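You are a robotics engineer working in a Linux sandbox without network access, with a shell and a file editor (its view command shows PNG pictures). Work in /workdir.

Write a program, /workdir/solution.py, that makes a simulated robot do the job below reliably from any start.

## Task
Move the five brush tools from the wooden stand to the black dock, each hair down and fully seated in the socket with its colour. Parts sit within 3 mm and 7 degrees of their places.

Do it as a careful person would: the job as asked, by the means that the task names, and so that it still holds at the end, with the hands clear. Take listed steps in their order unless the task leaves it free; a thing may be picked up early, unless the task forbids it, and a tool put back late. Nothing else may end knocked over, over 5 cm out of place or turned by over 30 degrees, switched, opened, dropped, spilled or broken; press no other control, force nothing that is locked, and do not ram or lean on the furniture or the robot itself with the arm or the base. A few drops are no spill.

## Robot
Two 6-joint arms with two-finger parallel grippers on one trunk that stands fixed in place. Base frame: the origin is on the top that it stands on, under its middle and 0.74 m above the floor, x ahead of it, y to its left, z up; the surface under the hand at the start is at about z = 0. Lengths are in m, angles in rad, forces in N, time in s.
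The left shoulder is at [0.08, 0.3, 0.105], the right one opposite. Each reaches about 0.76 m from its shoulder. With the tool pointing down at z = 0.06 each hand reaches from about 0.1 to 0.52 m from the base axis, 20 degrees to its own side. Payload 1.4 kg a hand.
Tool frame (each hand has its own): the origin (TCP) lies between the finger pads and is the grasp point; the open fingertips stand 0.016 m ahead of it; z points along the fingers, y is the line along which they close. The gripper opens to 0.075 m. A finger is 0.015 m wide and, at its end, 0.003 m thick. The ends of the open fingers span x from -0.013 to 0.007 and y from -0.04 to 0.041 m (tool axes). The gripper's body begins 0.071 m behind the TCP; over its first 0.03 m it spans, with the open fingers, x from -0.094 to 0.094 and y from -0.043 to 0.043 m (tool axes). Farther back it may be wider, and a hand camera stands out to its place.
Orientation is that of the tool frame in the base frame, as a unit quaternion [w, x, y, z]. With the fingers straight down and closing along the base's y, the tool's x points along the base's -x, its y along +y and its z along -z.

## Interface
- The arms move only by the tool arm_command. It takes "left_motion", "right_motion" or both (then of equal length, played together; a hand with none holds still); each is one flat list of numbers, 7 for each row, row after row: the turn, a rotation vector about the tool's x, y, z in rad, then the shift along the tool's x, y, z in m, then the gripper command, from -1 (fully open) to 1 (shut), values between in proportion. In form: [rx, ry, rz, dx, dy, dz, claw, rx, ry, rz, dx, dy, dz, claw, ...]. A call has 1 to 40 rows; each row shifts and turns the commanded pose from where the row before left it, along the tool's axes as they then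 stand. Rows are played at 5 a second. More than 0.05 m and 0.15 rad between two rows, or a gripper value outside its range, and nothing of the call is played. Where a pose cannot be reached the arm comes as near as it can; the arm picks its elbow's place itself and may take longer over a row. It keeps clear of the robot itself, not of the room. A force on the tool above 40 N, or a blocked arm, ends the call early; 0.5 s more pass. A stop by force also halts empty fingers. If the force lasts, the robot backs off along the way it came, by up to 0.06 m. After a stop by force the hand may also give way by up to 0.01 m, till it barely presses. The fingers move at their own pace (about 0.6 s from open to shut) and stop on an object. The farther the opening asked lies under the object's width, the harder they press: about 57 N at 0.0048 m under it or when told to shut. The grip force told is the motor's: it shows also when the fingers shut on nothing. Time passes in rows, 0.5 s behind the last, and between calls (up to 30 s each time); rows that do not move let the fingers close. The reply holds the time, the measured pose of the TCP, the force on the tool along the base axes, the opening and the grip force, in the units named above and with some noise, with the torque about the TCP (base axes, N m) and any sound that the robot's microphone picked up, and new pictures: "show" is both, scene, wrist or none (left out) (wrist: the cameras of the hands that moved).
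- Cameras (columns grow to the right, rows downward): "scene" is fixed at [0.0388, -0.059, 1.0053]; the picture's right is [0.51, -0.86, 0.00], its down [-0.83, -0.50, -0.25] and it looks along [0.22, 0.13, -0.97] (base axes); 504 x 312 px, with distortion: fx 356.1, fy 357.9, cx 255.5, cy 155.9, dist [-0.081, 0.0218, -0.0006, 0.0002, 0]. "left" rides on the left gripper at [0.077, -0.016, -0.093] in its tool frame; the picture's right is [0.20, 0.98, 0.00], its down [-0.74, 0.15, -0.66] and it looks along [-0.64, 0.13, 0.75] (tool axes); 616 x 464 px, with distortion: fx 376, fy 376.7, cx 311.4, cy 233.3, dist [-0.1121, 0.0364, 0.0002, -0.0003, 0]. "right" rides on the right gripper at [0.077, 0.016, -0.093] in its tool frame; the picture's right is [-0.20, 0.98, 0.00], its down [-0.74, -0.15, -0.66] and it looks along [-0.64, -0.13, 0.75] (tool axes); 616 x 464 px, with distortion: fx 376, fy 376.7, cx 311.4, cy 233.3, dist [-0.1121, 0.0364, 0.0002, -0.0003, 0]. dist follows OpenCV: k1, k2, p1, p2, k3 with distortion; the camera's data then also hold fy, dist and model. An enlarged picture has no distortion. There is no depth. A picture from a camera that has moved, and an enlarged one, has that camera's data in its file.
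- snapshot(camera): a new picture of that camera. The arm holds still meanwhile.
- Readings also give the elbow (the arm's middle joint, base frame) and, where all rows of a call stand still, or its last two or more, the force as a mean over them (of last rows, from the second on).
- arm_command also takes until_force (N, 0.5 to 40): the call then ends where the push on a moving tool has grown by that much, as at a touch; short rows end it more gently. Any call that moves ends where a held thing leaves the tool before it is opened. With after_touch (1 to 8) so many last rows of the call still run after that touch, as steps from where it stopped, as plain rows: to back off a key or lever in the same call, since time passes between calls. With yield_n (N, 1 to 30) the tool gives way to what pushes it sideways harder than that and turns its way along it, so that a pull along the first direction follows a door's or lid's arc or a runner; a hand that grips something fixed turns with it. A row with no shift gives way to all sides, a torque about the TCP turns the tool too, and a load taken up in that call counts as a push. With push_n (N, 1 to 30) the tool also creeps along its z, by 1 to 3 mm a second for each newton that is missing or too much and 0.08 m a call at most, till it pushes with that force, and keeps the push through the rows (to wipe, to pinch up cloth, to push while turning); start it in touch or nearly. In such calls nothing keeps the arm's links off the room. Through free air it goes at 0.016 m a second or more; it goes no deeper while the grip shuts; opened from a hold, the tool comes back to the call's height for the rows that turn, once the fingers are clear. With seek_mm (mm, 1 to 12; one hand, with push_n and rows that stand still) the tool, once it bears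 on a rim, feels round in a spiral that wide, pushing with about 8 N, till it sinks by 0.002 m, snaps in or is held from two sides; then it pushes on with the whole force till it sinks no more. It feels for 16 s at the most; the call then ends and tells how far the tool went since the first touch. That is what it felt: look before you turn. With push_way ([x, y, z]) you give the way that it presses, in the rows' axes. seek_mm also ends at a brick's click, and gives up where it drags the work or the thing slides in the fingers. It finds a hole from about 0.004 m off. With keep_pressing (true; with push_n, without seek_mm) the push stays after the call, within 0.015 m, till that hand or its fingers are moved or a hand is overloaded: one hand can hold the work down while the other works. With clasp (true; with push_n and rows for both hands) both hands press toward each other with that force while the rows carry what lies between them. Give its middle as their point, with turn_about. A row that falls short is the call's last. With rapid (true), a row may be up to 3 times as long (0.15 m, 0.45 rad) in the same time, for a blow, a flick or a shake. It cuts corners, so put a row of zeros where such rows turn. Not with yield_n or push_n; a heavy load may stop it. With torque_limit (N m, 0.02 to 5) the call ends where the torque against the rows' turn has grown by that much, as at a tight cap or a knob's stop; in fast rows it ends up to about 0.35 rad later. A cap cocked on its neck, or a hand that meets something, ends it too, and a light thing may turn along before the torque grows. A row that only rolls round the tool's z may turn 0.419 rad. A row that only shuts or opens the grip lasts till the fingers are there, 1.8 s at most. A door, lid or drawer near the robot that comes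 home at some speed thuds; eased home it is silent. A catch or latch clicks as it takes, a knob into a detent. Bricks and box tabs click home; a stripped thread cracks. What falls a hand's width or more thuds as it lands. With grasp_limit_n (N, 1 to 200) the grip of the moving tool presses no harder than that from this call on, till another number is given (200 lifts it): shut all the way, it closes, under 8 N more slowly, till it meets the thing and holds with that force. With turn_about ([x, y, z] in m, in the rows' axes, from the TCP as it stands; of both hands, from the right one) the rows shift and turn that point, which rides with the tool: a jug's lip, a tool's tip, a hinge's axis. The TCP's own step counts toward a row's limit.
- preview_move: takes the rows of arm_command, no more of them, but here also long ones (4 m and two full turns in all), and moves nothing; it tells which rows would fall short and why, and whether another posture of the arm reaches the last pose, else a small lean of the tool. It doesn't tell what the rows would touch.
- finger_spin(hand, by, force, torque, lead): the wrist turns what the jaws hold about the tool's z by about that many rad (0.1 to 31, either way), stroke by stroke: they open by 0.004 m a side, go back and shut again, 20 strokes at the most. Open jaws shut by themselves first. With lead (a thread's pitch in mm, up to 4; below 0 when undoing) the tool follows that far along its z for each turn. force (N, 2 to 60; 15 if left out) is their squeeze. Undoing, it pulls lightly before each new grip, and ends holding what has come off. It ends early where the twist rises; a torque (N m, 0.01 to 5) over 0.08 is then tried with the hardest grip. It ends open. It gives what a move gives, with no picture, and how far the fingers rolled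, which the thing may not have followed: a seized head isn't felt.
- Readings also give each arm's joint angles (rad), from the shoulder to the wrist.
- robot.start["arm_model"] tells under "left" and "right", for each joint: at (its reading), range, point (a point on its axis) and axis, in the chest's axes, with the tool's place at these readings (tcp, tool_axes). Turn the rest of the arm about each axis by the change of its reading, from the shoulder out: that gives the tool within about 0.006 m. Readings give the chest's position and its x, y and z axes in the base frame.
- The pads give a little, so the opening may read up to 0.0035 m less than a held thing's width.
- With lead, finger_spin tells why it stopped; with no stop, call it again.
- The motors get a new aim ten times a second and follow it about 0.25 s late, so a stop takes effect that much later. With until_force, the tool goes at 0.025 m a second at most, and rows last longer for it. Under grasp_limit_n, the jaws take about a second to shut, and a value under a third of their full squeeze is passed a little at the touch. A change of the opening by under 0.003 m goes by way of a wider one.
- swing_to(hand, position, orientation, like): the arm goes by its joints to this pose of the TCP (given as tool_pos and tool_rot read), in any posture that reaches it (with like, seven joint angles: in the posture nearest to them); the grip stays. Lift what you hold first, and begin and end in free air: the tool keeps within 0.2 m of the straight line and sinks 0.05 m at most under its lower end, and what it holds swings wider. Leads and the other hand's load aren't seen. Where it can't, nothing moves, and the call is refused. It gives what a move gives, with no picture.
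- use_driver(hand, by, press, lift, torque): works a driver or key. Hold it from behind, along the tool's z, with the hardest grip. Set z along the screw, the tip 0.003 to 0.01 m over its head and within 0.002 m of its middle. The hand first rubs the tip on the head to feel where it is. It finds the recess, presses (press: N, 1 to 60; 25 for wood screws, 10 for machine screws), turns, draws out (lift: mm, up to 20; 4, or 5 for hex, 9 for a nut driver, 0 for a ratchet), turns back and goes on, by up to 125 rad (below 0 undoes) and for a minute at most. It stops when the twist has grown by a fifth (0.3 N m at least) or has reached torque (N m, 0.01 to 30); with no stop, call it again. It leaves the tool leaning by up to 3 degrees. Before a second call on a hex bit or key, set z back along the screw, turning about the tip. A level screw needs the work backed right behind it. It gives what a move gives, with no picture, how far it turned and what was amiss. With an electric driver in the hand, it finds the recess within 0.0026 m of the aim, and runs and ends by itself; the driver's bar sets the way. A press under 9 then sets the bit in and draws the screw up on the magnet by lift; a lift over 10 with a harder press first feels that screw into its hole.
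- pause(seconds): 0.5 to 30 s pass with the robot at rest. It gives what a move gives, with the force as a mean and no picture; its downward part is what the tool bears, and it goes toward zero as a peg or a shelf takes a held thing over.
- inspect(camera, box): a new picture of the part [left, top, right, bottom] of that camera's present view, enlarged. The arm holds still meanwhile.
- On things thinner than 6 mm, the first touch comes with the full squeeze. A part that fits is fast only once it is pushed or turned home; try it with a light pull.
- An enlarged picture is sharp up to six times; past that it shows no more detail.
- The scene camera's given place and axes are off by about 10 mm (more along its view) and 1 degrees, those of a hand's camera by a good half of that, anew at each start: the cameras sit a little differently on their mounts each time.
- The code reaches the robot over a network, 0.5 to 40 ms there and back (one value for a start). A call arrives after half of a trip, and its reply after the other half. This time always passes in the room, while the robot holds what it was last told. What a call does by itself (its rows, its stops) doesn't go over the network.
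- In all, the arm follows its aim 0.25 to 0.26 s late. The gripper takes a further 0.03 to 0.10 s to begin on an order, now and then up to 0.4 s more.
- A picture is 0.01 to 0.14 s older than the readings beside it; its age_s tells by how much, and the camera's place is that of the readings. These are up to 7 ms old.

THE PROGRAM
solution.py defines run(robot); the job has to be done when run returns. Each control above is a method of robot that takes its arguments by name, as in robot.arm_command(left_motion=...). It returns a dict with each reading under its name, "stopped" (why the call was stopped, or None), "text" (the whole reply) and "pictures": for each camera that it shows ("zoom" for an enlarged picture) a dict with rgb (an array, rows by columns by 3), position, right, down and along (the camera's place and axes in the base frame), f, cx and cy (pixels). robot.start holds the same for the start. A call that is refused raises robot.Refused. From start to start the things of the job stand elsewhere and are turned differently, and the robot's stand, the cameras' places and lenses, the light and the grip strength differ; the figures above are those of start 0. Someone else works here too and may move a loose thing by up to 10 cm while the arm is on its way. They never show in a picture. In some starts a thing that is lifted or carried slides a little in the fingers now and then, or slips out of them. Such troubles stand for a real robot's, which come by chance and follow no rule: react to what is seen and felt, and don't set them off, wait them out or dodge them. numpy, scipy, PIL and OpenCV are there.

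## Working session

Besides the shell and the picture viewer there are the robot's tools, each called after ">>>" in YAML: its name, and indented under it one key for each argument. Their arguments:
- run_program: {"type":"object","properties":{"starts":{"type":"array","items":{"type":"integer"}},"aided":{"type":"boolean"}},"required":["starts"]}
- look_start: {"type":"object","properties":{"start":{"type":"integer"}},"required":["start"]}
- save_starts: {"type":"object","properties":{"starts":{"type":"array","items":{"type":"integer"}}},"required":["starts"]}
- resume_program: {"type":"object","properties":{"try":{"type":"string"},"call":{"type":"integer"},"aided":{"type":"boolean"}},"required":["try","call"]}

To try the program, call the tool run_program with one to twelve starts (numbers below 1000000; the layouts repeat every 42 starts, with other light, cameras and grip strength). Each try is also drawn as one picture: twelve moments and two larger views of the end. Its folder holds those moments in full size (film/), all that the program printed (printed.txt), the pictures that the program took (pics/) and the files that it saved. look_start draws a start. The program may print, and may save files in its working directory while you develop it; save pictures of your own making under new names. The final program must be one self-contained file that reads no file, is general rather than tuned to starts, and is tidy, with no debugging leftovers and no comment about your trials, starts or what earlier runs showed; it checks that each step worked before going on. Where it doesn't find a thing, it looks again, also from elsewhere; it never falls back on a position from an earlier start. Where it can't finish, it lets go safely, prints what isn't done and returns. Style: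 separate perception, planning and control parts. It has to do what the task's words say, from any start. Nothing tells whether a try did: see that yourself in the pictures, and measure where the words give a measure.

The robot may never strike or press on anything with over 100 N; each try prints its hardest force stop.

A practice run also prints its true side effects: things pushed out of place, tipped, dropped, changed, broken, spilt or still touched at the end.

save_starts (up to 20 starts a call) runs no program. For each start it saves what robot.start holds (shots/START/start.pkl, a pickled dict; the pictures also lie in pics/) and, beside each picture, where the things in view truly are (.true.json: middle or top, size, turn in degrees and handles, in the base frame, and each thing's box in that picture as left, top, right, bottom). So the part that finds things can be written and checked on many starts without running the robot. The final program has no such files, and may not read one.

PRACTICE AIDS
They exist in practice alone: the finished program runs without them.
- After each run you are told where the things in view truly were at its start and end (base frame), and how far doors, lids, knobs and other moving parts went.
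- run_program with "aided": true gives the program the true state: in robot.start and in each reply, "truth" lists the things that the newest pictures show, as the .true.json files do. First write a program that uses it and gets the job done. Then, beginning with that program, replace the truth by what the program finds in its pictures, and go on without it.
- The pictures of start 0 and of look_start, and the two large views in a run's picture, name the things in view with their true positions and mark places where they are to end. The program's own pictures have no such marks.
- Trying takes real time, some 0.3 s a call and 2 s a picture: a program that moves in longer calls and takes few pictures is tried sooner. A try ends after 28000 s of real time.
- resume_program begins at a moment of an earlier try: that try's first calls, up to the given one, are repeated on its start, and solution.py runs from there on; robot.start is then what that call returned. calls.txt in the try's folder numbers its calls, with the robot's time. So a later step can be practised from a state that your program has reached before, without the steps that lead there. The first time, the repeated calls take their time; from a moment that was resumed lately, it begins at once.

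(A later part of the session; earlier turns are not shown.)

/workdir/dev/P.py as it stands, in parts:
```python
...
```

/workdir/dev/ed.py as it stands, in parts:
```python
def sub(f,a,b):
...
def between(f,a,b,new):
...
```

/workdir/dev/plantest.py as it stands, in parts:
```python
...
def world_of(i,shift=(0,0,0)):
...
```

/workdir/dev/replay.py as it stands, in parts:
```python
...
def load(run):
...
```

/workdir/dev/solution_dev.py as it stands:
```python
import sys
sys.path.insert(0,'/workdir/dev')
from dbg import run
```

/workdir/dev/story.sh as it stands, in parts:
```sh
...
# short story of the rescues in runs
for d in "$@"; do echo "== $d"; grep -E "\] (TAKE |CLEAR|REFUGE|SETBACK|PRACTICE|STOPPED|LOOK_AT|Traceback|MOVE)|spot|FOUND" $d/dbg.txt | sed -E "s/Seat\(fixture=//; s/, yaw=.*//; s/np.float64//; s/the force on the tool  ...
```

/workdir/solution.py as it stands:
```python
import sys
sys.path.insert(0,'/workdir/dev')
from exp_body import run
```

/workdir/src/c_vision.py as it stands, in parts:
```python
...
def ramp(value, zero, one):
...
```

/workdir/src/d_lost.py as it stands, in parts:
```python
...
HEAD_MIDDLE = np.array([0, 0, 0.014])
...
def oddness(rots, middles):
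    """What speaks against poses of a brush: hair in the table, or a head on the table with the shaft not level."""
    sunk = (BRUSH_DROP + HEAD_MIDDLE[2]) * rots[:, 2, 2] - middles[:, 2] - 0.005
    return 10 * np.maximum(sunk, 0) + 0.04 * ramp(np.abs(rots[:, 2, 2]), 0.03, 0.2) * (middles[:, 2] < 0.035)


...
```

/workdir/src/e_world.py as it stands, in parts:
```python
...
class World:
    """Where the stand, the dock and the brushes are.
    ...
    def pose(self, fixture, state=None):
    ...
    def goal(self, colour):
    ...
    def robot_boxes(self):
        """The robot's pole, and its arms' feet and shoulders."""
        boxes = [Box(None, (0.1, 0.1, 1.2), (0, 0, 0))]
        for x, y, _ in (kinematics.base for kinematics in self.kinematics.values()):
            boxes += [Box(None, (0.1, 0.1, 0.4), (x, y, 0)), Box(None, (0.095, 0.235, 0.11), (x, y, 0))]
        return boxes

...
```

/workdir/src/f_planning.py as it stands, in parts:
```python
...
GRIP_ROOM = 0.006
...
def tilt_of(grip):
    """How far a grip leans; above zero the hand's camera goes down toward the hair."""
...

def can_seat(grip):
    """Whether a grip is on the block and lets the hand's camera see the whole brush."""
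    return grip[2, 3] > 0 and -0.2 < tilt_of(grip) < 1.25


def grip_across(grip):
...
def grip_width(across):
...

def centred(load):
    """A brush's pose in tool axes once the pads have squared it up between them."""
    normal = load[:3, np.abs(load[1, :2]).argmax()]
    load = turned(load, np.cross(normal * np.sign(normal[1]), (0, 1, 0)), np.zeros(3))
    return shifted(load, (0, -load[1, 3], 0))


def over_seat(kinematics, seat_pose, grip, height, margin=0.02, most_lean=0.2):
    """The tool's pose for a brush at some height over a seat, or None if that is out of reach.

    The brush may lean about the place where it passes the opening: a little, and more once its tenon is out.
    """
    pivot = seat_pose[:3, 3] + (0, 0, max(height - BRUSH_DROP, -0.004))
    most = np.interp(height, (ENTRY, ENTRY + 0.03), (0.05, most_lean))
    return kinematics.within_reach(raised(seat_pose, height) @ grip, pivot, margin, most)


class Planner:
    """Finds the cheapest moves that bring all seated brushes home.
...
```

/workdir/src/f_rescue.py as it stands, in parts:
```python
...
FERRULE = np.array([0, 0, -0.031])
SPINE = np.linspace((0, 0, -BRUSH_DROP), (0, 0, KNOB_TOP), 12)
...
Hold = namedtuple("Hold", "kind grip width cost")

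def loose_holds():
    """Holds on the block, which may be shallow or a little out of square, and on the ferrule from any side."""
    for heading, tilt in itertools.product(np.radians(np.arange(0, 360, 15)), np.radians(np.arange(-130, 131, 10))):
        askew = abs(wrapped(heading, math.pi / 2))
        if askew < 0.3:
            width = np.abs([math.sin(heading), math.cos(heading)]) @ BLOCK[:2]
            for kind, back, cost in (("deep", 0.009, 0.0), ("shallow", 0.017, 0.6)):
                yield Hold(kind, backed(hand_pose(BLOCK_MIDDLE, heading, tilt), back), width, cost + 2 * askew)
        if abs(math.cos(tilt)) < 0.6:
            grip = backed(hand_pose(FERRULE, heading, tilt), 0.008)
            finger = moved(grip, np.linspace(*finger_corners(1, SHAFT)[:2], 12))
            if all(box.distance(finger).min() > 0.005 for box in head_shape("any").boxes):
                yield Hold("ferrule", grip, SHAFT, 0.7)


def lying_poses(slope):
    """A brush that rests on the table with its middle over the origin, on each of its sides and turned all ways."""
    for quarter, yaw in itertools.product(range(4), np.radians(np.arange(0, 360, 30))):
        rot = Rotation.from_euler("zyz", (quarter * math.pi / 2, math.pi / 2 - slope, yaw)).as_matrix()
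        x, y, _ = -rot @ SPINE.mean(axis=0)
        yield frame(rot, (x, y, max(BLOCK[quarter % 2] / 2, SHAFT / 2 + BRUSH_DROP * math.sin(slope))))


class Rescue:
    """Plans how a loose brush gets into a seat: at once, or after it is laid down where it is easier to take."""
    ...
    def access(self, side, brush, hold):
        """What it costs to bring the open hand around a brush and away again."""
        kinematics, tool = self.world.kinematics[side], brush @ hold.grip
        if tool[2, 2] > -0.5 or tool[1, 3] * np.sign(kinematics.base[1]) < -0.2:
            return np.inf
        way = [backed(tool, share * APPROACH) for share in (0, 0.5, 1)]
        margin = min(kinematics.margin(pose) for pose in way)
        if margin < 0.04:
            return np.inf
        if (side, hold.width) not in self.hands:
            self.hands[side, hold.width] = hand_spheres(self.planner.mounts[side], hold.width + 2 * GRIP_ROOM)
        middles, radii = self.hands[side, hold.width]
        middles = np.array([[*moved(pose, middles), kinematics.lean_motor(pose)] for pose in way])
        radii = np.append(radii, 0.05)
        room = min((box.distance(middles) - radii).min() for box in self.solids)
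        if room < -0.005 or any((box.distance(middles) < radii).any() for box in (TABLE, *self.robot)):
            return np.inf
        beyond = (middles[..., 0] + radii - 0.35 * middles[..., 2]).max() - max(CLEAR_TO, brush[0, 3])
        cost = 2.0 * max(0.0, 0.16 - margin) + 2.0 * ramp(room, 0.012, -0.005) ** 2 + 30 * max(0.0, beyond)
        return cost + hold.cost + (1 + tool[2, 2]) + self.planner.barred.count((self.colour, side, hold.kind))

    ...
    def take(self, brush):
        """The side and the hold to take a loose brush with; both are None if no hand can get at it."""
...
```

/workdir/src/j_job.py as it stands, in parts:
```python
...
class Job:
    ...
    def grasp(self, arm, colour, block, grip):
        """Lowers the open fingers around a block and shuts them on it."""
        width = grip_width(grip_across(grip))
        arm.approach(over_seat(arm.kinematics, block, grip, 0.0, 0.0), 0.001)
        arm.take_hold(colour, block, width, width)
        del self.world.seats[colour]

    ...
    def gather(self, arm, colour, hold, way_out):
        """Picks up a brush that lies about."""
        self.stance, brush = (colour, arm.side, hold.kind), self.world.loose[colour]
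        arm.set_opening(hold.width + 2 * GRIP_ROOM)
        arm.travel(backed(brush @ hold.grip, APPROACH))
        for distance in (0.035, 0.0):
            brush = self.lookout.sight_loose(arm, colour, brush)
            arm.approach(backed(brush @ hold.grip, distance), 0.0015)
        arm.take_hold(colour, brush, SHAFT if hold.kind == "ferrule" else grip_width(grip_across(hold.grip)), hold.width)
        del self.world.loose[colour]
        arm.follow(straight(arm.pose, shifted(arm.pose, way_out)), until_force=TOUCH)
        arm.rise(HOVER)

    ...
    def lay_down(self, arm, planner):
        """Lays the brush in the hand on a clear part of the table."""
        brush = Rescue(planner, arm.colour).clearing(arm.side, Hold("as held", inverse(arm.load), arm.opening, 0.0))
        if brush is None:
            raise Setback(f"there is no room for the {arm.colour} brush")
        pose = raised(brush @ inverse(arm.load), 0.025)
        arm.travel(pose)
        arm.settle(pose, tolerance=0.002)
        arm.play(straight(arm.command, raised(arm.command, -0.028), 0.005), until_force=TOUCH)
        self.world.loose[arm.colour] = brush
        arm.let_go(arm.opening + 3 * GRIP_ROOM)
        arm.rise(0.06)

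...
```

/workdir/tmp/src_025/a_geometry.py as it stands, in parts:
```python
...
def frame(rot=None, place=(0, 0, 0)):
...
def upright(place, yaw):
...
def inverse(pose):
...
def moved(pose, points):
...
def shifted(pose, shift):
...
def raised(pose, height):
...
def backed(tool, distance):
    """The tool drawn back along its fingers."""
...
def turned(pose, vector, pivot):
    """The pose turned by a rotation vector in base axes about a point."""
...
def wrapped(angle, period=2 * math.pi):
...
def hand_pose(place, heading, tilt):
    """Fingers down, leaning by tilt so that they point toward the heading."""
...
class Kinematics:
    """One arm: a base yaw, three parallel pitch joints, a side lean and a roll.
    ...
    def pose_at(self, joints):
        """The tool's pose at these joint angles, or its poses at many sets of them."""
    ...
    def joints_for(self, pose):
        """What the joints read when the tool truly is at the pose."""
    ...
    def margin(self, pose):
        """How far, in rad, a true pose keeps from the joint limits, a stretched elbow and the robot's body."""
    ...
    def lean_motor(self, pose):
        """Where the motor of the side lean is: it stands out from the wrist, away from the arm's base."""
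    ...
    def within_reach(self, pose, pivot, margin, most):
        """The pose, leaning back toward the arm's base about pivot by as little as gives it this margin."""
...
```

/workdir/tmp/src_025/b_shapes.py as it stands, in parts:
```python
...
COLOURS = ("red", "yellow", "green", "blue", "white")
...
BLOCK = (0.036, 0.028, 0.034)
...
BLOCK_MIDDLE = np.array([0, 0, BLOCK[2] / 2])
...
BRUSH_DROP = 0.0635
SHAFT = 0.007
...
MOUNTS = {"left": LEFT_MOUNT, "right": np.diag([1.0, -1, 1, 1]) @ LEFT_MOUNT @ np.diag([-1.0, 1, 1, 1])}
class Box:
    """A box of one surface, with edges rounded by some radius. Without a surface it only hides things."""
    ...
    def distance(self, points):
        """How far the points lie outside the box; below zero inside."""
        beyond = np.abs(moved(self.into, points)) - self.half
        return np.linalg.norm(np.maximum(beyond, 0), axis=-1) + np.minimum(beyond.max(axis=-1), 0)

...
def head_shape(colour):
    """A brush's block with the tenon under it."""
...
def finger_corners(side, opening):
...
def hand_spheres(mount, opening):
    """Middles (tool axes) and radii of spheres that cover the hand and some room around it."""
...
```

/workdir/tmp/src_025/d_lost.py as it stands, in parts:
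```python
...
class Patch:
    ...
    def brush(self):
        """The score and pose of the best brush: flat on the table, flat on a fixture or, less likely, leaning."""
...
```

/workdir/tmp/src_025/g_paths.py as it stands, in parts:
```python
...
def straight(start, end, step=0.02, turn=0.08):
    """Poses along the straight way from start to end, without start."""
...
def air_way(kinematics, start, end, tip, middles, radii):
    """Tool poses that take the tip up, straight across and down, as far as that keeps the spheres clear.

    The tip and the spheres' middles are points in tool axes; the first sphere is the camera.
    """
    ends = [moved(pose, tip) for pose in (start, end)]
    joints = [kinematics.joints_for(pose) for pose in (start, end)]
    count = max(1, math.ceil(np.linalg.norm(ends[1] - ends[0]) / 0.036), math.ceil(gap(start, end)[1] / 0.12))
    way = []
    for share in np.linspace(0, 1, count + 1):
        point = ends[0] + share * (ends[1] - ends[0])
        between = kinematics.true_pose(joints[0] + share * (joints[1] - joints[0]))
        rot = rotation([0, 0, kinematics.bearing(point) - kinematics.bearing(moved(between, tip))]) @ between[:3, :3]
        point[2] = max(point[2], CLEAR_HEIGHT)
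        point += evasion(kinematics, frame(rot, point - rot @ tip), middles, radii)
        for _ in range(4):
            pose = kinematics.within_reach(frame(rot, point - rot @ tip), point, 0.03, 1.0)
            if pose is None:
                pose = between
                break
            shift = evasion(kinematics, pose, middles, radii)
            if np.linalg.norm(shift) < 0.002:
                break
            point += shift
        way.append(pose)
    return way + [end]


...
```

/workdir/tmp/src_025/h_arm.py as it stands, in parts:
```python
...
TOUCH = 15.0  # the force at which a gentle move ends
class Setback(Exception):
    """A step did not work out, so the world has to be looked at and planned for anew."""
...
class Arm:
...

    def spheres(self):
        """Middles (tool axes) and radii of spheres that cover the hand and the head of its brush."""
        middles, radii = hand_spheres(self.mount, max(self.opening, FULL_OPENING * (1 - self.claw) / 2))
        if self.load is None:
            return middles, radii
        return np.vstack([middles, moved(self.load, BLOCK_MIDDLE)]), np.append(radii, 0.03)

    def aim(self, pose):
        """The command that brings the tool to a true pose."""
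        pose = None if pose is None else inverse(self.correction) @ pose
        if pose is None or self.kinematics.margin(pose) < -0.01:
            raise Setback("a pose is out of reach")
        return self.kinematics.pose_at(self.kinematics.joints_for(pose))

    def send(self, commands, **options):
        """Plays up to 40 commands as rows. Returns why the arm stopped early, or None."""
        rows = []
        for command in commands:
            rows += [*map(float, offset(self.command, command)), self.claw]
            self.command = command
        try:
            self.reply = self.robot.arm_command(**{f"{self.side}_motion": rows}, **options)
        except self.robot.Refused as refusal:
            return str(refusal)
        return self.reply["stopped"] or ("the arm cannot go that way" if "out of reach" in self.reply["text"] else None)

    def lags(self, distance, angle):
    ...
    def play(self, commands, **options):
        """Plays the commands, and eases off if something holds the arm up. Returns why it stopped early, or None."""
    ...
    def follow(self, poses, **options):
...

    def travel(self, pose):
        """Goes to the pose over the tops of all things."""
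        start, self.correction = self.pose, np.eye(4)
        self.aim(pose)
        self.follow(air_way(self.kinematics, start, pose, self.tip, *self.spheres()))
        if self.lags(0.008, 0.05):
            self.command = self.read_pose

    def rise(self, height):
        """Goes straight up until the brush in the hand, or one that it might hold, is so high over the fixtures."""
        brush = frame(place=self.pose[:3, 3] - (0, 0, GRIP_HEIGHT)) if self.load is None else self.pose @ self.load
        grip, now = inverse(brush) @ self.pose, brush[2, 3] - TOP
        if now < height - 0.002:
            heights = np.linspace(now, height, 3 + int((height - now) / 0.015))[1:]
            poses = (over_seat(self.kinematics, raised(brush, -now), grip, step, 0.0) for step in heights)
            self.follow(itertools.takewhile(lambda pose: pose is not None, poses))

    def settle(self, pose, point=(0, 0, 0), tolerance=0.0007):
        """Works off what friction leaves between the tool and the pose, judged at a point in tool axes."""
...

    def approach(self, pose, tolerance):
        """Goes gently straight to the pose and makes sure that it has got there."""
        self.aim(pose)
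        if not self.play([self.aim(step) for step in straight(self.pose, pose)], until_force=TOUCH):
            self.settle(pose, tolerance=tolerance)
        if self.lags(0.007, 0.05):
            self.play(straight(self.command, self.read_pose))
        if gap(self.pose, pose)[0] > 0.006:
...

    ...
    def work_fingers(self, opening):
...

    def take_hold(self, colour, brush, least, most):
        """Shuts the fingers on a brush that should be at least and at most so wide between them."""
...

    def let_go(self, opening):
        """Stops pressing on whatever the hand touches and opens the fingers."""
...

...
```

```bash
cd /workdir/dev; export OMP_NUM_THREADS=1 OPENBLAS_NUM_THREADS=1; cat > t28.py <<'E'
from P import *
np.set_printoptions(precision=3)
m,out=pickle.load(open('/workdir/runs/027_start0/body.pkl','rb'))
K=Kinematics(m['right'],np.array([0,0,.105]));T,Y,J=pickle.load(open('/workdir/tmp/bodyset.pkl','rb'));Y=Y>0
G,Rr=hand_spheres(MOUNTS['right'],0.075)
W=np.einsum('nij,gj->ngi',T[:,:3,:3],G)+T[:,None,:3,3]
mar=np.array([K.margin(t) for t in T]);mot=np.array([K.lean_motor(t) for t in T])
w=World({'right':K,'left':Kinematics(m['left'],np.array([0,0,.105]))})
rb=np.min([(b.distance(W)-Rr).min(1) for b in w.robot_boxes()],axis=0);rm=np.min([b.distance(mot)-0.05 for b in w.robot_boxes()],axis=0);tb=(TABLE.distance(W)-Rr).min(1)
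ok=(mar>.04)&(rb>0)&(rm>0)&(tb>0);print('accepted',ok.sum(),'bad among',Y[ok].sum(),'rejected good',(~ok&~Y&(tb>0)).sum())
def seg(a,b):
    a=np.broadcast_to(a,(len(T),3))[:,None];b=np.broadcast_to(b,(len(T),3))[:,None];d=b-a
    s=np.clip(((W-a)*d).sum(2)/np.maximum((d*d).sum(2),1e-9),0,1);return np.linalg.norm(W-a-s[...,None]*d,axis=2)-Rr
A=(J-K.zero)*K.signs;yaw,rise=A[:,0],-A[:,1];o=np.c_[np.cos(yaw),np.sin(yaw),0*yaw]
sh=np.r_[K.base[:2],0.105]+0.02*o;el=sh+0.264*(o*np.cos(rise)[:,None]+np.outer(np.sin(rise),[0,0,1]))
F={'sh':seg(sh,sh),'base':seg(np.r_[K.base[:2],0],np.r_[K.base[:2],.105]),'upper':seg(sh,el),'pole':seg(np.zeros(3),np.array([0,0,1.]))}
F['foot']=Box(None,(0.075,0.22,0.09),(0.0625,-0.3,0)).distance(W)-Rr
for k,f in F.items():
    d=f.min(1);print(k,[(round(th,3),int((Y&ok&(d<th)).sum()),int((~Y&ok&(d<th)).sum())) for th in np.arange(0.02,0.11,0.01)])
for i in np.flatnonzero(ok&Y)[:40]: print(J[i].round(2),T[i,:3,3],{k:(round(f[i].min(),3),int(f[i].argmin())) for k,f in F.items() if f[i].min()<0.12})
E
python t28.py 2>&1 | sed 's/np.float64//g'
```

```text
accepted 4914 bad among 48 rejected good 1789
sh [((0.02), 0, 0), ((0.03), 0, 0), ((0.04), 7, 0), ((0.05), 25, 44), ((0.06), 42, 189), ((0.07), 44, 451), ((0.08), 45, 794), ((0.09), 46, 1175), ((0.1), 48, 1596)]
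base [((0.02), 0, 0), ((0.03), 0, 0), ((0.04), 0, 0), ((0.05), 0, 0), ((0.06), 9, 8), ((0.07), 31, 90), ((0.08), 43, 278), ((0.09), 45, 579), ((0.1), 47, 953)]
upper [((0.02), 0, 0), ((0.03), 1, 1), ((0.04), 9, 9), ((0.05), 25, 93), ((0.06), 42, 318), ((0.07), 44, 728), ((0.08), 45, 1164), ((0.09), 46, 1606), ((0.1), 48, 2037)]
pole [((0.02), 0, 0), ((0.03), 0, 0), ((0.04), 0, 0), ((0.05), 0, 0), ((0.06), 0, 70), ((0.07), 0, 191), ((0.08), 2, 363), ((0.09), 3, 541), ((0.1), 5, 736)]
foot [((0.02), 13, 150), ((0.03), 22, 363), ((0.04), 34, 623), ((0.05), 38, 913), ((0.06), 46, 1249), ((0.07), 47, 1607), ((0.08), 48, 1967), ((0.09), 48, 2336), ((0.1), 48, 2696)]
[ 0.51 -0.37  2.53  1.16  1.8  -1.9 ] [ 0.217 -0.303  0.04 ] {'sh': ((0.052), 8), 'base': ((0.071), 8), 'upper': ((0.052), 8), 'foot': ((0.058), 8)}
[ 0.4  -0.65  2.54  1.19  1.6  -1.23] [ 0.18  -0.299  0.056] {'sh': ((0.038), 62), 'base': ((0.052), 62), 'upper': ((0.038), 62), 'foot': ((0.038), 55)}
[-0.67 -0.29  2.54  1.2   1.41  1.32] [ 0.175 -0.302  0.033] {'sh': ((0.052), 43), 'base': ((0.069), 35), 'upper': ((0.052), 43), 'foot': ((0.029), 18)}
[ 0.49 -0.51  2.51  1.22  1.62  1.99] [ 0.165 -0.207  0.044] {'sh': ((0.043), 43), 'base': ((0.063), 43), 'upper': ((0.043), 43), 'foot': ((0.021), 28)}
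[ 1.39 -0.65  2.57  0.66  1.47 -0.02] [ 0.081 -0.099  0.061] {'sh': ((0.045), 0), 'base': ((0.064), 0), 'upper': ((0.045), 0), 'pole': ((0.073), 8), 'foot': ((0.031), 0)}
[-1.23  0.04  2.45  1.21  1.21  1.19] [ 0.185 -0.361  0.037] {'sh': ((0.075), 43), 'base': ((0.089), 43), 'upper': ((0.075), 43), 'foot': ((0.012), 6)}
[ 1.43 -0.45  2.32  1.39  1.41 -0.94] [ 0.084 -0.2    0.088] {'sh': ((0.043), 56), 'base': ((0.062), 57), 'upper': ((0.043), 56), 'pole': ((0.106), 6), 'foot': ((0.023), 23)}
[ 0.11 -0.55  2.55  1.14  1.6  -1.29] [ 0.182 -0.335  0.043] {'sh': ((0.047), 62), 'base': ((0.062), 62), 'upper': ((0.047), 62), 'foot': ((0.037), 56)}
[ 0.19  0.25  2.32  1.22  1.59 -0.03] [ 0.146 -0.288  0.022] {'sh': ((0.049), 0), 'base': ((0.066), 0), 'upper': ((0.027), 0), 'foot': ((0.02), 53)}
[ 1.54 -0.56  2.52  0.81  2.18  0.16] [ 0.153 -0.136  0.074] {'sh': ((0.033), 0), 'base': ((0.053), 0), 'upper': ((0.033), 0), 'pole': ((0.097), 8), 'foot': ((0.035), 0)}
[ 1.43 -0.21  2.44  1.34  1.89 -1.43] [ 0.167 -0.215  0.065] {'sh': ((0.052), 70), 'base': ((0.071), 70), 'upper': ((0.052), 70), 'pole': ((0.109), 16), 'foot': ((0.043), 17)}
[ 0.11 -0.78  2.6   1.14  1.55  1.58] [ 0.185 -0.239  0.055] {'sh': ((0.046), 43), 'base': ((0.065), 43), 'upper': ((0.046), 43), 'foot': ((0.039), 30)}
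[ 0.08  0.15  2.37  1.44  1.73 -1.54] [ 0.145 -0.363  0.044] {'sh': ((0.058), 44), 'base': ((0.07), 46), 'upper': ((0.056), 70), 'foot': ((0.016), 50)}
[-0.01 -0.53  2.56  1.16  1.49 -1.87] [ 0.195 -0.33   0.036] {'sh': ((0.045), 70), 'base': ((0.065), 70), 'upper': ((0.045), 70), 'foot': ((0.05), 45)}
[-0.69 -0.5   2.61  1.16  1.2   0.97] [ 0.185 -0.28   0.052] {'sh': ((0.045), 35), 'base': ((0.053), 35), 'upper': ((0.045), 35), 'foot': ((0.036), 43)}
[-0.12 -0.53  2.46  1.31  1.64  1.66] [ 0.181 -0.283  0.061] {'sh': ((0.054), 43), 'base': ((0.071), 43), 'upper': ((0.054), 43), 'foot': ((0.04), 26)}
[-1.47 -0.55  2.69  0.91  1.11  1.83] [ 0.187 -0.439  0.047] {'sh': ((0.056), 6), 'base': ((0.074), 6), 'upper': ((0.056), 6), 'foot': ((0.019), 6)}
[-0.17 -0.69  2.47  1.34  1.19  1.6 ] [ 0.186 -0.216  0.106] {'sh': ((0.048), 43), 'base': ((0.063), 43), 'upper': ((0.048), 43), 'foot': ((0.064), 20)}
[ 0.99 -0.71  2.72  0.6   2.38 -0.36] [ 0.251 -0.248  0.08 ] {'sh': ((0.052), 0), 'base': ((0.061), 0), 'upper': ((0.052), 0), 'foot': ((0.05), 0)}
[-0.05 -0.3   2.37  0.99  1.65 -0.1 ] [ 0.221 -0.325  0.05 ] {'sh': ((0.04), 0), 'base': ((0.058), 0), 'upper': ((0.039), 0), 'foot': ((0.073), 0)}
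[-0.13 -0.51  2.54  1.12  1.65  1.11] [ 0.178 -0.289  0.038] {'sh': ((0.033), 35), 'base': ((0.052), 35), 'upper': ((0.033), 35), 'foot': ((0.032), 29)}
[ 0.04 -0.49  2.46  1.3   1.5   1.68] [ 0.177 -0.239  0.063] {'sh': ((0.048), 43), 'base': ((0.067), 43), 'upper': ((0.048), 43), 'foot': ((0.035), 26)}
[ 0.34 -0.47  2.48  1.15  1.57  0.86] [ 0.159 -0.229  0.052] {'sh': ((0.04), 35), 'base': ((0.06), 35), 'upper': ((0.04), 35), 'foot': ((0.03), 27)}
[-0.52 -0.35  2.52  1.18  1.3   1.9 ] [ 0.218 -0.293  0.044] {'sh': ((0.051), 6), 'base': ((0.071), 6), 'upper': ((0.051), 6), 'foot': ((0.06), 6)}
[ 0.06  0.2   2.3   1.27  0.75 -0.58] [ 0.169 -0.189  0.059] {'sh': ((0.048), 0), 'base': ((0.065), 0), 'upper': ((0.033), 0), 'foot': ((0.058), 26)}
[-1.21 -0.39  2.52  1.21  1.37  1.73] [ 0.174 -0.386  0.045] {'sh': ((0.045), 43), 'base': ((0.065), 43), 'upper': ((0.045), 43), 'foot': ((0.037), 18)}
[ 0.72 -0.2   2.53  1.17  1.07  1.6 ] [ 0.071 -0.133  0.052] {'sh': ((0.058), 6), 'base': ((0.077), 6), 'upper': ((0.058), 6), 'pole': ((0.103), 0), 'foot': ((0.021), 18)}
[ 0.78  0.01  2.42  1.39  1.73 -1.39] [ 0.164 -0.294  0.048] {'sh': ((0.054), 44), 'base': ((0.064), 46), 'upper': ((0.054), 44), 'foot': ((0.03), 47)}
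[ 0.11 -0.44  2.5   1.27  1.52  1.95] [ 0.179 -0.238  0.045] {'sh': ((0.041), 43), 'base': ((0.06), 43), 'upper': ((0.041), 43), 'foot': ((0.036), 20)}
[-0.21  0.12  2.39  1.37  1.99 -1.75] [ 0.144 -0.427  0.045] {'sh': ((0.066), 8), 'base': ((0.086), 8), 'upper': ((0.065), 8), 'foot': ((0.02), 47)}
[ 1.41 -0.47  2.63  0.75  1.73 -1.81] [ 0.159 -0.113  0.031] {'sh': ((0.094), 8), 'base': ((0.113), 8), 'upper': ((0.094), 8), 'pole': ((0.097), 6), 'foot': ((0.02), 70)}
[-0.17 -0.71  2.6   1.1   1.19 -1.66] [ 0.201 -0.303  0.043] {'sh': ((0.054), 62), 'base': ((0.069), 62), 'upper': ((0.054), 62), 'foot': ((0.042), 61)}
[ 0.42 -0.53  2.45  1.26  1.41  1.9 ] [ 0.162 -0.18   0.073] {'sh': ((0.056), 43), 'base': ((0.074), 43), 'upper': ((0.056), 43), 'foot': ((0.027), 21)}
[ 0.1  -0.39  2.53  1.23  1.06 -1.67] [ 0.161 -0.247  0.031] {'sh': ((0.036), 62), 'base': ((0.052), 62), 'upper': ((0.036), 62), 'foot': ((0.017), 53)}
[0.86 0.02 2.51 1.1  0.79 1.56] [ 0.039 -0.097  0.062] {'sh': ((0.08), 6), 'base': ((0.096), 6), 'upper': ((0.08), 6), 'pole': ((0.076), 53), 'foot': ((0.013), 6)}
[ 0.02 -0.37  2.51  1.32  1.15 -1.88] [ 0.16  -0.268  0.035] {'sh': ((0.042), 62), 'base': ((0.058), 62), 'upper': ((0.042), 62), 'foot': ((0.017), 53)}
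[ 0.14 -0.91  2.57  1.11  1.69 -1.03] [ 0.192 -0.34   0.079] {'sh': ((0.037), 62), 'base': ((0.053), 62), 'upper': ((0.037), 62), 'foot': ((0.052), 57)}
[-0.06 -0.45  2.56  1.17  1.71  1.49] [ 0.172 -0.286  0.027] {'sh': ((0.046), 35), 'base': ((0.06), 35), 'upper': ((0.046), 35), 'foot': ((0.027), 30)}
[0.87 0.09 2.22 1.4  1.51 1.37] [ 0.103 -0.167  0.052] {'sh': ((0.091), 19), 'base': ((0.098), 20), 'upper': ((0.091), 19), 'pole': ((0.089), 0), 'foot': ((0.011), 23)}
[-0.04 -0.53  2.56  1.15  1.61  1.5 ] [ 0.183 -0.267  0.037] {'sh': ((0.056), 9), 'base': ((0.071), 35), 'upper': ((0.056), 9), 'foot': ((0.037), 30)}
```

```bash
cd /workdir/dev; export OMP_NUM_THREADS=1 OPENBLAS_NUM_THREADS=1; cp -r ../src ../tmp/src_026; cp solution_dev.py ../solution.py; cat plantest.py; time python rescuetest.py 0 60 > ../tmp/rt_old.txt; grep -E "False" ../tmp/rt_old.txt; tail -1 ../tmp/rt_old.txt
```

```text
from P import *
s=pickle.load(open('/workdir/shots/0/start.pkl','rb'))
D=pickle.load(open('/workdir/tmp/dock0.pkl','rb'))
def truth(i): return {x['name'].split()[0]:x for f in glob.glob(f'/workdir/shots/{i}/pics/*.true.json') for x in json.load(open(f))['things']}
def world_of(i,shift=(0,0,0)):
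    K={a:Kinematics(s['arm_model'][a],np.array(s['chest position'])) for a in('left','right')}
    for k in K.values(): k.calibrate(np.r_[np.radians([0,0,-0.5,-2,0,0]),np.zeros(6)])
    d=truth(i);w=World(K);w.labels=list(COLOURS);t=d['drying']
    w.put('stand',upright([t['centre'][0]+shift[0],t['centre'][1]+shift[1],0],np.radians(t['yaw'])+shift[2]));w.put('dock',upright([D[i][1],D[i][2],0],-math.pi/2))
    for k,(c,y) in enumerate(zip(['yellow','red','green','white','blue'],[35,80,60,-20,-50])): w.seats[c]=Seat('stand',k,np.radians(y))
    return w,d
def leaf_dist(d,pts):
    l=d['leaflet'];p=moved(inverse(upright([*l['centre'][:2],0],np.radians(l['yaw']))),pts)
    n=np.array([0.265,0.0965]);n/=np.linalg.norm(n);a=(np.abs(p[:,1])-0.0965)*n[0]+p[:,2]*n[1];b=np.abs(p[:,0])-0.21
    return np.hypot(np.maximum(np.maximum(a,p[:,2]-0.265),0),np.maximum(b,0))
if __name__=='__main__':
  for i in range(int(sys.argv[1]),int(sys.argv[2])):
    w,d=world_of(i);out=[];t0=time.time();near=9
    for _ in range(15):
        m=Planner(w,MOUNTS,[]).next_move()
        if m is None: break
        src=w.seats[m.colour]
        for se in(src,m.target):
            mid,r=hand_spheres(MOUNTS[m.side],0.05);near=min(near,(leaf_dist(d,moved(w.seat_pose(se)@m.grip,mid))-r).min())
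        w.seats[m.colour]=m.target;out.append('%s%s%d%s%s'%(m.colour[0],m.side[0].upper(),round(np.degrees(math.acos(-m.grip[2,2]))),'|-'[grip_across(m.grip)],'' if w.is_home(m.colour) else '@turn' if m.target[:2]==src[:2] else '>'+m.target.fixture[0]+str(m.target.index)))
    print(i,'OK' if all(map(w.is_home,COLOURS)) else 'FAIL',len(out),' '.join(out),'leaf %.3f'%near,'%.0fs'%(time.time()-t0),flush=True)
41 False (0.15,-0.28) gap 0.094 NONE leaf 9.000 2+0s
53 False (0.18,-0.24) gap 0.030 NONE leaf 9.000 2+0s
58 60
real	1m1.905s
user	2m0.967s
sys	0m0.128s
```

```bash
cd /workdir/dev; export OMP_NUM_THREADS=1 OPENBLAS_NUM_THREADS=1; (python plantest.py 0 21 > ../tmp/pl_old_a.txt & python plantest.py 21 42 > ../tmp/pl_old_b.txt; wait); time python rescuetest.py 60 300 > ../tmp/rt_old2.txt; grep -E "False" ../tmp/rt_old2.txt; tail -1 ../tmp/rt_old2.txt
```

```text
240 240
real	4m13.547s
user	8m20.149s
sys	0m0.174s
```

```bash
cd /workdir/dev; export OMP_NUM_THREADS=1 OPENBLAS_NUM_THREADS=1; cat > /tmp/e1.py <<'E'
from ed import *
sub('b_shapes.py','''        beyond = np.abs(moved(self.into, points)) - self.half
        return np.linalg.norm(np.maximum(beyond, 0), axis=-1) + np.minimum(beyond.max(axis=-1), 0)''',
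'''        beyond = np.abs(moved(self.into, points)) - self.half + self.rounding
        return np.linalg.norm(np.maximum(beyond, 0), axis=-1) + np.minimum(beyond.max(axis=-1), 0) - self.rounding''')
sub('e_world.py','''            boxes += [Box(None, (0.1, 0.1, 0.4), (x, y, 0)), Box(None, (0.095, 0.235, 0.11), (x, y, 0))]''',
'''            boxes += [Box(None, (0.095, 0.235, 0.11), (x, y, 0)), Box(None, (0.1, 0.1, 0.44), (x, y, 0), 0.05),
                      Box(None, (0.146, 0.146, 0.112), (x, y, 0.105), 0.056)]''')
sub('d_lost.py','''    """What speaks against poses of a brush: hair in the table, or a head on the table with the shaft not level."""
    sunk = (BRUSH_DROP + HEAD_MIDDLE[2]) * rots[:, 2, 2] - middles[:, 2] - 0.005
    return 10 * np.maximum(sunk, 0) + 0.04 * ramp(np.abs(rots[:, 2, 2]), 0.03, 0.2) * (middles[:, 2] < 0.035)''',
'''    """What speaks against poses of a brush: hair in the table, a slant on it, or hair up on a fixture."""
    slopes, heights = rots[:, 2, 2], middles[:, 2]
    sunk = np.maximum((BRUSH_DROP + HEAD_MIDDLE[2]) * slopes - heights - 0.005, 0)
    return 10 * sunk + 0.04 * ramp(np.abs(slopes), 0.03, 0.2) * (heights < 0.035) + 0.1 * ramp(slopes, -0.1, -0.4) * (heights > 0.05)''')
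sub('f_planning.py','''    """Whether a grip is on the block and lets the hand's camera see the whole brush."""
    return grip[2, 3] > 0 and -0.2 < tilt_of(grip) < 1.25''','''    """Whether a grip is square on the block and lets the hand's camera see the whole brush."""
    return grip[2, 3] > 0 and np.abs(grip[:2, 1]).max() > 0.995 and -0.2 < tilt_of(grip) < 1.25''')
between('f_planning.py','def centred(load):','def over_seat','''def squared(load, face):
    """A brush's pose in tool axes once the pads have brought a face of it, given by its normal, flat between them."""
    load = turned(load, Rotation.align_vectors([(0, 1, 0)], [load[:3, :3] @ face])[0].as_rotvec(), np.zeros(3))
    return shifted(load, (0, -load[1, 3], 0))


''')
between('f_rescue.py','def loose_holds():','def lying_poses','''def loose_holds():
    """Holds on the block, which may be shallow or out of square, and on the ferrule from any side."""
    for heading, tilt, roll in itertools.product(np.radians(np.arange(0, 360, 15)), np.radians(np.arange(-130, 131, 10)),
                                                 np.radians(np.arange(-50, 51, 25))):
        askew, hand = abs(wrapped(heading, math.pi / 2)), hand_pose((0, 0, 0), heading, tilt) @ upright((0, 0, 0), roll)
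        if askew < 0.3:
            for kind, back, cost in (("deep", 0.009, 0.0), ("shallow", 0.017, 0.6)):
                width = np.abs(hand[:3, 1]) @ BLOCK
                yield Hold(kind, backed(shifted(hand, BLOCK_MIDDLE), back), width, cost + 2 * askew + 4 * abs(roll))
        if abs(math.cos(tilt)) < 0.6 and abs(roll) < 0.5:
            grip, width = backed(shifted(hand, FERRULE), 0.008), SHAFT + 0.02 * abs(roll)
            fingers = np.vstack([np.linspace(*finger_corners(side, width)[:2], 12) for side in (-1, 1)])
            if all(box.distance(moved(grip, fingers)).min() > 0.005 for box in head_shape("any").boxes):
                yield Hold("ferrule", grip, width, 0.7 + 4 * abs(roll))


''')
sub('f_rescue.py','np.sign(kinematics.base[1]) < -0.2:','np.sign(kinematics.base[1]) < -0.29:')
between('h_arm.py','    def take_hold(','    def let_go','''    def take_hold(self, colour, brush, most):
        """Shuts the fingers on a brush that is at most so wide between them: on its block, or on its ferrule."""
        load = inverse(self.pose) @ brush
        closing, across = load[1, :3], grip_across(inverse(load))
        face, width = (closing * (1, 1, 0), SHAFT) if most < min(BLOCK) else (closing * np.eye(3)[1 - across], grip_width(across))
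        self.work_fingers(0)
        if not width - 0.004 < self.opening < most + 0.002:
            self.work_fingers(max(most, self.opening) + 2 * GRIP_ROOM)
            raise Setback(f"the {colour} brush is not in the fingers")
        self.colour, self.span = colour, self.opening
        self.load = squared(load, face) if self.opening < width + 0.002 else load

''')
sub('j_job.py','''        width = grip_width(grip_across(grip))
        arm.approach(over_seat(arm.kinematics, block, grip, 0.0, 0.0), 0.001)
        arm.take_hold(colour, block, width, width)''','''        arm.approach(over_seat(arm.kinematics, block, grip, 0.0, 0.0), 0.001)
        arm.take_hold(colour, block, grip_width(grip_across(grip)))''')
sub('j_job.py','''arm.take_hold(colour, brush, SHAFT if hold.kind == "ferrule" else grip_width(grip_across(hold.grip)), hold.width)''','''arm.take_hold(colour, brush, hold.width)''')
E
python - < /tmp/e1.py; grep -n centred ../src/*.py; cat > t29.py <<'E'
from plantest import *
w,d=world_of(18)
for c in COLOURS: w.seats[c]=w.goal(c)
del w.seats['blue'];R=Rescue(Planner(w,MOUNTS,[]),'blue');print(len(R.holds),w.pose('dock')[:2,3])
for x,y in((0.205,-0.265),(0.148,-0.258),(0.15,-0.31),(0.25,-0.3),(0.13,-0.2)):
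  out=[]
  for yaw in range(0,360,30):
    b=frame(Rotation.from_euler("zyz",(0,np.pi/2,np.radians(yaw))).as_matrix(),(x,y,0.018));t0=time.time()
    if min(s_.distance(moved(b,SPINE)).min() for s_ in R.solids+R.robot)<0: out.append('-');continue
    s_,h=R.take(b);out.append('NONE' if h is None else '%s%s%.1f'%(s_[0].upper(),h.kind[0],R.access(s_,b,h)))
  print(x,y,*out,'%.1fs'%(time.time()-t0))
E
python t29.py
```

```text
7740 [ 0.33 -0.31]
0.205 -0.265 Rd2.4 Rd3.3 Rd0.1 Rd0.2 Rd0.1 Rd0.0 Rf1.4 Rf1.5 Rd0.2 Rd0.4 Rd0.0 Rd0.1 0.3s
0.148 -0.258 - - Ld0.2 Ls1.3 Rf2.1 Lf0.9 - Lf0.9 Rf2.6 Lf0.9 Lf0.9 - 0.0s
0.15 -0.31 - - Ls1.0 Ls1.5 Rf0.9 Rf2.6 - NONE Rf2.7 NONE Rd0.3 - 0.0s
0.25 -0.3 Rs3.1 Rf2.5 Rd0.2 Rd0.6 Rd0.2 - - - Rd0.2 Rd0.6 Rd0.2 Rd0.2 0.2s
0.13 -0.2 - - - Ls0.7 Lf0.8 - - - Rf0.8 Lf0.8 Ls3.0 - 0.0s
```

```bash
cd /workdir; sed -n '/^\[15[5-9] /,/^\[171 /p' runs/026_start30/dbg.txt | cut -c1-220 | head -60; sed -n '/^\[19[0-4] /p' runs/026_start30/dbg.txt | cut -c1-200
```

```text
[155 504]     play l 11 z 0.1647 lag [-0.9 -0.4 -0.1 -1.2  1.8 -0.5] [-2.2, 0.6, -1.1] 0.035 
[155 504] SET_DOWN
[155 504] REFUGE (0.6626109846711082, Seat(fixture='dock', index=1, yaw=3.141592653589793))
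[155 504] PLACE
[155 504] THREAD
[156 510]     play l 20 z 0.1823 lag [ 0.1  1.   0.3 -3.   2.6 -0.4] [0.3, 0.1, -0.9] 0.035 
[156 510] SIGHT dock
[157 510]   held [-0.2 -3.2 -0.   0.7  0.1  0.8] lean 2.3 [([0.289, -0.129, 0.143], 1)]
[157 510]   fixture 0.86 100 [  0.3  -0.1   0.6  -4.1 -12.    3.9]
[158 512]     play l 2 z 0.1781 lag [-0.1  0.7  0.1 -2.3  2.5  1.3] [0.2, -1.3, 1.1] 0.035 
[159 513]     play l 1 z 0.1754 lag [ 0.1  1.1  0.3 -3.1  2.  -0.4] [1.1, -3.3, -0.3] 0.035 
[160 514]     play l 1 z 0.1766 lag [ 0.1  1.1  0.4 -2.9  1.2 -0.2] [0.7, -0.9, 0.2] 0.035 
[160 514]   settled [-0.6 -0.5 -0.1] 0.3
[161 516] STOPPED stopped in row 4 (left hand): the force on the tool changed by as much as was asked; the commanded pose now lies on the row's line, as far along as the tool got
[161 516]     play l 4 z 0.1680 lag [0. 0. 0. 0. 0. 0.] [-0.8, 0.8, 1.7] 0.035 {'until_force': 15.0}
[161 516] SETBACK in follow : stopped in row 4 (left hand): the force on the tool changed by as much as was asked; the commanded pose now lies on the row's line, as far along as the tool got
[161 516] TAKE_BACK
[162 517]     play l 2 z 0.1747 lag [ 0.1  0.8  0.4 -1.4 -0.4 -4.1] [0.0, 3.5, -1.9] 0.035 
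[162 517] SET_DOWN
[162 517] REFUGE (1.1081124827163413, Seat(fixture='dock', index=1, yaw=3.141592653589793))
[162 517] PLACE
[162 517] THREAD
[163 520]     play l 6 z 0.1806 lag [ 0.4  1.6  0.6 -0.7 -0.9 -3.1] [0.9, -3.1, 1.5] 0.035 
[163 520] SIGHT dock
[164 520]   held [-0.   0.7  0.   0.2 -0.1 -0.1] lean 2.3 [([0.275, -0.129, 0.143], 3)]
[164 520]   fixture 0.74 122 [ 0.1 -0.1  0.   0.1  0.2  0.8]
[165 523]     play l 2 z 0.1734 lag [ 0.4  1.3  0.7 -0.4 -0.5 -3.4] [-0.2, 3.3, -1.6] 0.035 
[166 524]     play l 1 z 0.1757 lag [ 0.5  2.   0.7 -1.3 -1.2 -3.5] [-0.3, 0.7, -0.8] 0.035 
[167 525]     play l 1 z 0.1745 lag [ 0.1  1.8  1.  -1.6 -1.1 -5.5] [0.3, -2.2, 0.1] 0.035 
[168 526]     play l 1 z 0.1763 lag [ 0.   1.7  0.9 -1.2 -1.4 -5.4] [-0.3, 2.7, -0.7] 0.035 
[168 526]   settled [ 0.2 -0.  -0.4] 0.2
[169 528] STOPPED stopped in row 3 (left hand): the force on the tool changed by as much as was asked; the commanded pose now lies on the row's line, as far along as the tool got
[169 528]     play l 4 z 0.1687 lag [0. 0. 0. 0. 0. 0.] [-0.6, -0.4, 0.4] 0.035 {'until_force': 15.0}
[169 528] SETBACK in follow : stopped in row 3 (left hand): the force on the tool changed by as much as was asked; the commanded pose now lies on the row's line, as far along as the tool got
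[169 528] TAKE_BACK
[170 529]     play l 2 z 0.1764 lag [ 0.1  1.   0.4 -1.7 -0.3 -2.8] [0.6, 1.3, -0.6] 0.035 
[170 529] SET_DOWN
[170 529] REFUGE (1.319169755256461, Seat(fixture='stand', index=0, yaw=np.float64(2.0943951023931953)))
[170 529] PLACE
[170 529] THREAD
[171 536]     play l 29 z 0.1820 lag [ 1.3  0.9 -0.8  3.4 -0.7 -1. ] [-1.4, -0.4, -0.5] 0.035 
[190 573]   fixture 0.85 268 [-0.2 -0.   0.1 -0.1  1.6  0.3]
[190 573]   block green 0.92 61 [-0.  -0.  -1.4  0.1  0.3 -0.1]
[190 573] GRASP green
[191 577]     play r 2 z 0.1037 lag [-0.6  0.1 -0.  -1.7  0.6 -0.1] [1.1, 1.4, 0.8] 0.0481 {'until_force': 15.0}
[192 578]     play r 1 z 0.1058 lag [-0.5 -0.2  0.1 -1.2  1.3  1.8] [1.3, 1.5, 0.9] 0.0481 
[193 579]     play r 1 z 0.1040 lag [-0.5 -0.3  0.2 -1.3  1.5  1.3] [-0.1, 1.0, 1.3] 0.0481 
[193 579]   settled [-0.2  0.5  0.1] 0.2
[194 580]     play r 3 z 0.1041 lag [-0.6 -0.2  0.2 -0.9  1.1  1.4] [0.5, 0.9, 0.1] 0.0352 
[194 580] SETBACK in aim : a pose is out of reach
[194 580] TAKE_BACK
[194 580] SETBACK in aim : a pose is out of reach
[194 580] SET_DOWN
[194 580] REFUGE (0.30962636674486926, Seat(fixture='dock', index=2, yaw=0.0))
[194 580] PLACE
```

View /workdir/runs/026_start30/o164.jpg

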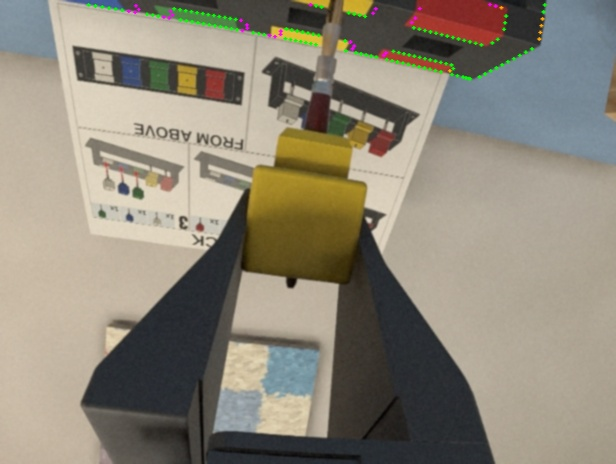

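```bash
cd /workdir/dev; export OMP_NUM_THREADS=1 OPENBLAS_NUM_THREADS=1; cat > t30.py <<'E'
from P import *
np.set_printoptions(precision=3)
R=pickle.load(open(f'/workdir/runs/{sys.argv[1]}/rec.pkl','rb'))
for n in map(int,sys.argv[2:]):
    name,k,r=R[n];print(n,name,[(x['name'][:6],x['centre'],x['tilt'],x['yaw']) for x in r.get('truth',[])],'F',r['left_wrist_force'],r['right_wrist_force'],r['left_tool_pos'],r['right_tool_pos'])
E
python t30.py 026_start30 164 168 169 416 418 419; python t24.py 026_start30 169
```

```text
2 tcp [ 0.315 -0.137  0.158] cam [ 0.195 -0.155  0.143] wrist [ 0.198 -0.131  0.284] [1.26 0.59 1.12 0.94 2.49 1.05]
4 tcp [ 0.314 -0.137  0.13 ] cam [ 0.194 -0.155  0.115] wrist [ 0.197 -0.131  0.256] [1.26 0.58 1.24 0.83 2.49 1.05]
end tcp [ 0.325 -0.137  0.183] cam [ 0.208 -0.16   0.158] wrist [ 0.196 -0.129  0.296] [-0.6, -0.4, 0.4]Traceback (most recent call last):
  File "/workdir/dev/t30.py", line 5, in <module>
    name,k,r=R[n];print(n,name,[(x['name'][:6],x['centre'],x['tilt'],x['yaw']) for x in r.get('truth',[])],'F',r['left_wrist_force'],r['right_wrist_force'],r['left_tool_pos'],r['right_tool_pos'])
                                                                                                               ~^^^^^^^^^^^^^^^^^^^^
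KeyError: 'left_wrist_force'
```

```bash
cd /workdir/dev; export OMP_NUM_THREADS=1 OPENBLAS_NUM_THREADS=1; cat > /tmp/e2.py <<'E'
from ed import *
sub('f_rescue.py','np.radians(np.arange(-50, 51, 25))','np.radians(np.arange(-40, 41, 20))')
sub('f_rescue.py','if abs(math.cos(tilt)) < 0.6 and abs(roll) < 0.5:','if abs(math.cos(tilt)) < 0.6:')
sub('f_planning.py','''def can_seat(grip):
    """Whether a grip is square on the block and lets the hand's camera see the whole brush."""
    return grip[2, 3] > 0 and np''','''def on_block(grip):
    return grip[2, 3] > -TENON[2]


def can_seat(grip):
    """Whether a grip is square on the block and lets the hand's camera see the whole brush."""
    return on_block(grip) and np''')
between('h_arm.py','    def take_hold(','        self.work_fingers(0)','''    def take_hold(self, colour, brush, most):
        """Shuts the fingers on a brush, which is at most so wide between them."""
        grip = inverse(brush) @ self.pose
        load, across = inverse(grip), grip_across(grip)
        axes, width = (np.eye(3)[1 - across], grip_width(across)) if on_block(grip) else ((1, 1, 0), SHAFT)
''')
sub('h_arm.py','squared(load, face) if','squared(load, grip[:3, 1] * axes) if')
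between('h_arm.py','    def spheres(self):','    def send(','''    def spheres(self):
        """Middles (tool axes) and radii of spheres that cover the hand and its brush: the head if it hangs, else all of it."""
        middles, radii = hand_spheres(self.mount, max(self.opening, FULL_OPENING * (1 - self.claw) / 2))
        if self.load is None:
            return middles, radii
        radius = 0.03 if can_seat(inverse(self.load)) else 0.07
        return np.vstack([middles, moved(self.load, BLOCK_MIDDLE)]), np.append(radii, radius)

    def aim(self, pose):
        """The command that brings the tool to a true pose; at the end of the arm's reach it leans a little."""
        if pose is not None:
            pose = inverse(self.correction) @ pose
            pose = self.kinematics.within_reach(pose, pose[:3, 3], -0.005, 0.06)
        if pose is None:
            raise Setback("a pose is out of reach")
        return self.kinematics.pose_at(self.kinematics.joints_for(pose))

''')
between('h_arm.py','    def travel(self, pose):','    def rise(','''    def fly_over(self, pose, *onward):
        """Goes over the tops of all things until the tool is above the pose, and then through the onward poses."""
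        start, self.correction = self.pose, np.eye(4)
        self.aim(pose)
        self.follow([*air_way(self.kinematics, start, pose, self.tip, *self.spheres()), *onward])

    def travel(self, pose):
        """Goes to the pose by a way over all things, and gently where it comes down between them."""
        if moved(pose, self.tip)[2] > TOP + 0.008:
            self.fly_over(pose, pose)
        else:
            self.fly_over(pose)
            self.follow([pose], until_force=TOUCH)
        if self.lags(0.008, 0.05):
            self.command = self.read_pose

''')
sub('g_paths.py','    return way + [end]','    return way')
sub('g_paths.py','take the tip up, straight across and down, as far as that keeps the spheres clear.','take the tip up from the start and straight across to above the end, with the spheres clear.')
between('j_job.py','        pose = raised(brush @ inverse(arm.load), 0.025)','        self.world.loose[arm.colour] = brush','''        pose = raised(brush @ inverse(arm.load), -0.003)
        self.stance = None
        arm.fly_over(pose)
        for _ in range(2):
            if arm.pose[2, 3] > pose[2, 3] + 0.01:
                arm.feel_to(pose)
''')
between('h_arm.py','    def approach(self','        if self.lags(0.007','''    def feel_to(self, pose):
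        """Goes gently straight toward the pose until it touches something. Returns whether it went all the way."""
        self.aim(pose)
        return not self.play([self.aim(step) for step in straight(self.pose, pose)], until_force=TOUCH)

    def approach(self, pose, tolerance):
        """Goes gently straight to the pose and makes sure that it has got there."""
        if self.feel_to(pose):
            self.settle(pose, tolerance=tolerance)
''')
E
python - < /tmp/e2.py; grep -n "air_way" *.py | cut -c1-160
```

```text
exp_drop.py:15:            start,arm.correction=arm.pose,np.eye(4);way=air_way(arm.kinematics,start,end,arm.tip,*arm.spheres())
exp_rescue.py:11:            start,arm.correction=arm.pose,np.eye(4);way=air_way(arm.kinematics,start,end,arm.tip,*arm.spheres())
waytest.py:12:        way=air_way(k,at[a],end,tip,mid,r);m=min(k.margin(p) for p in way)
```

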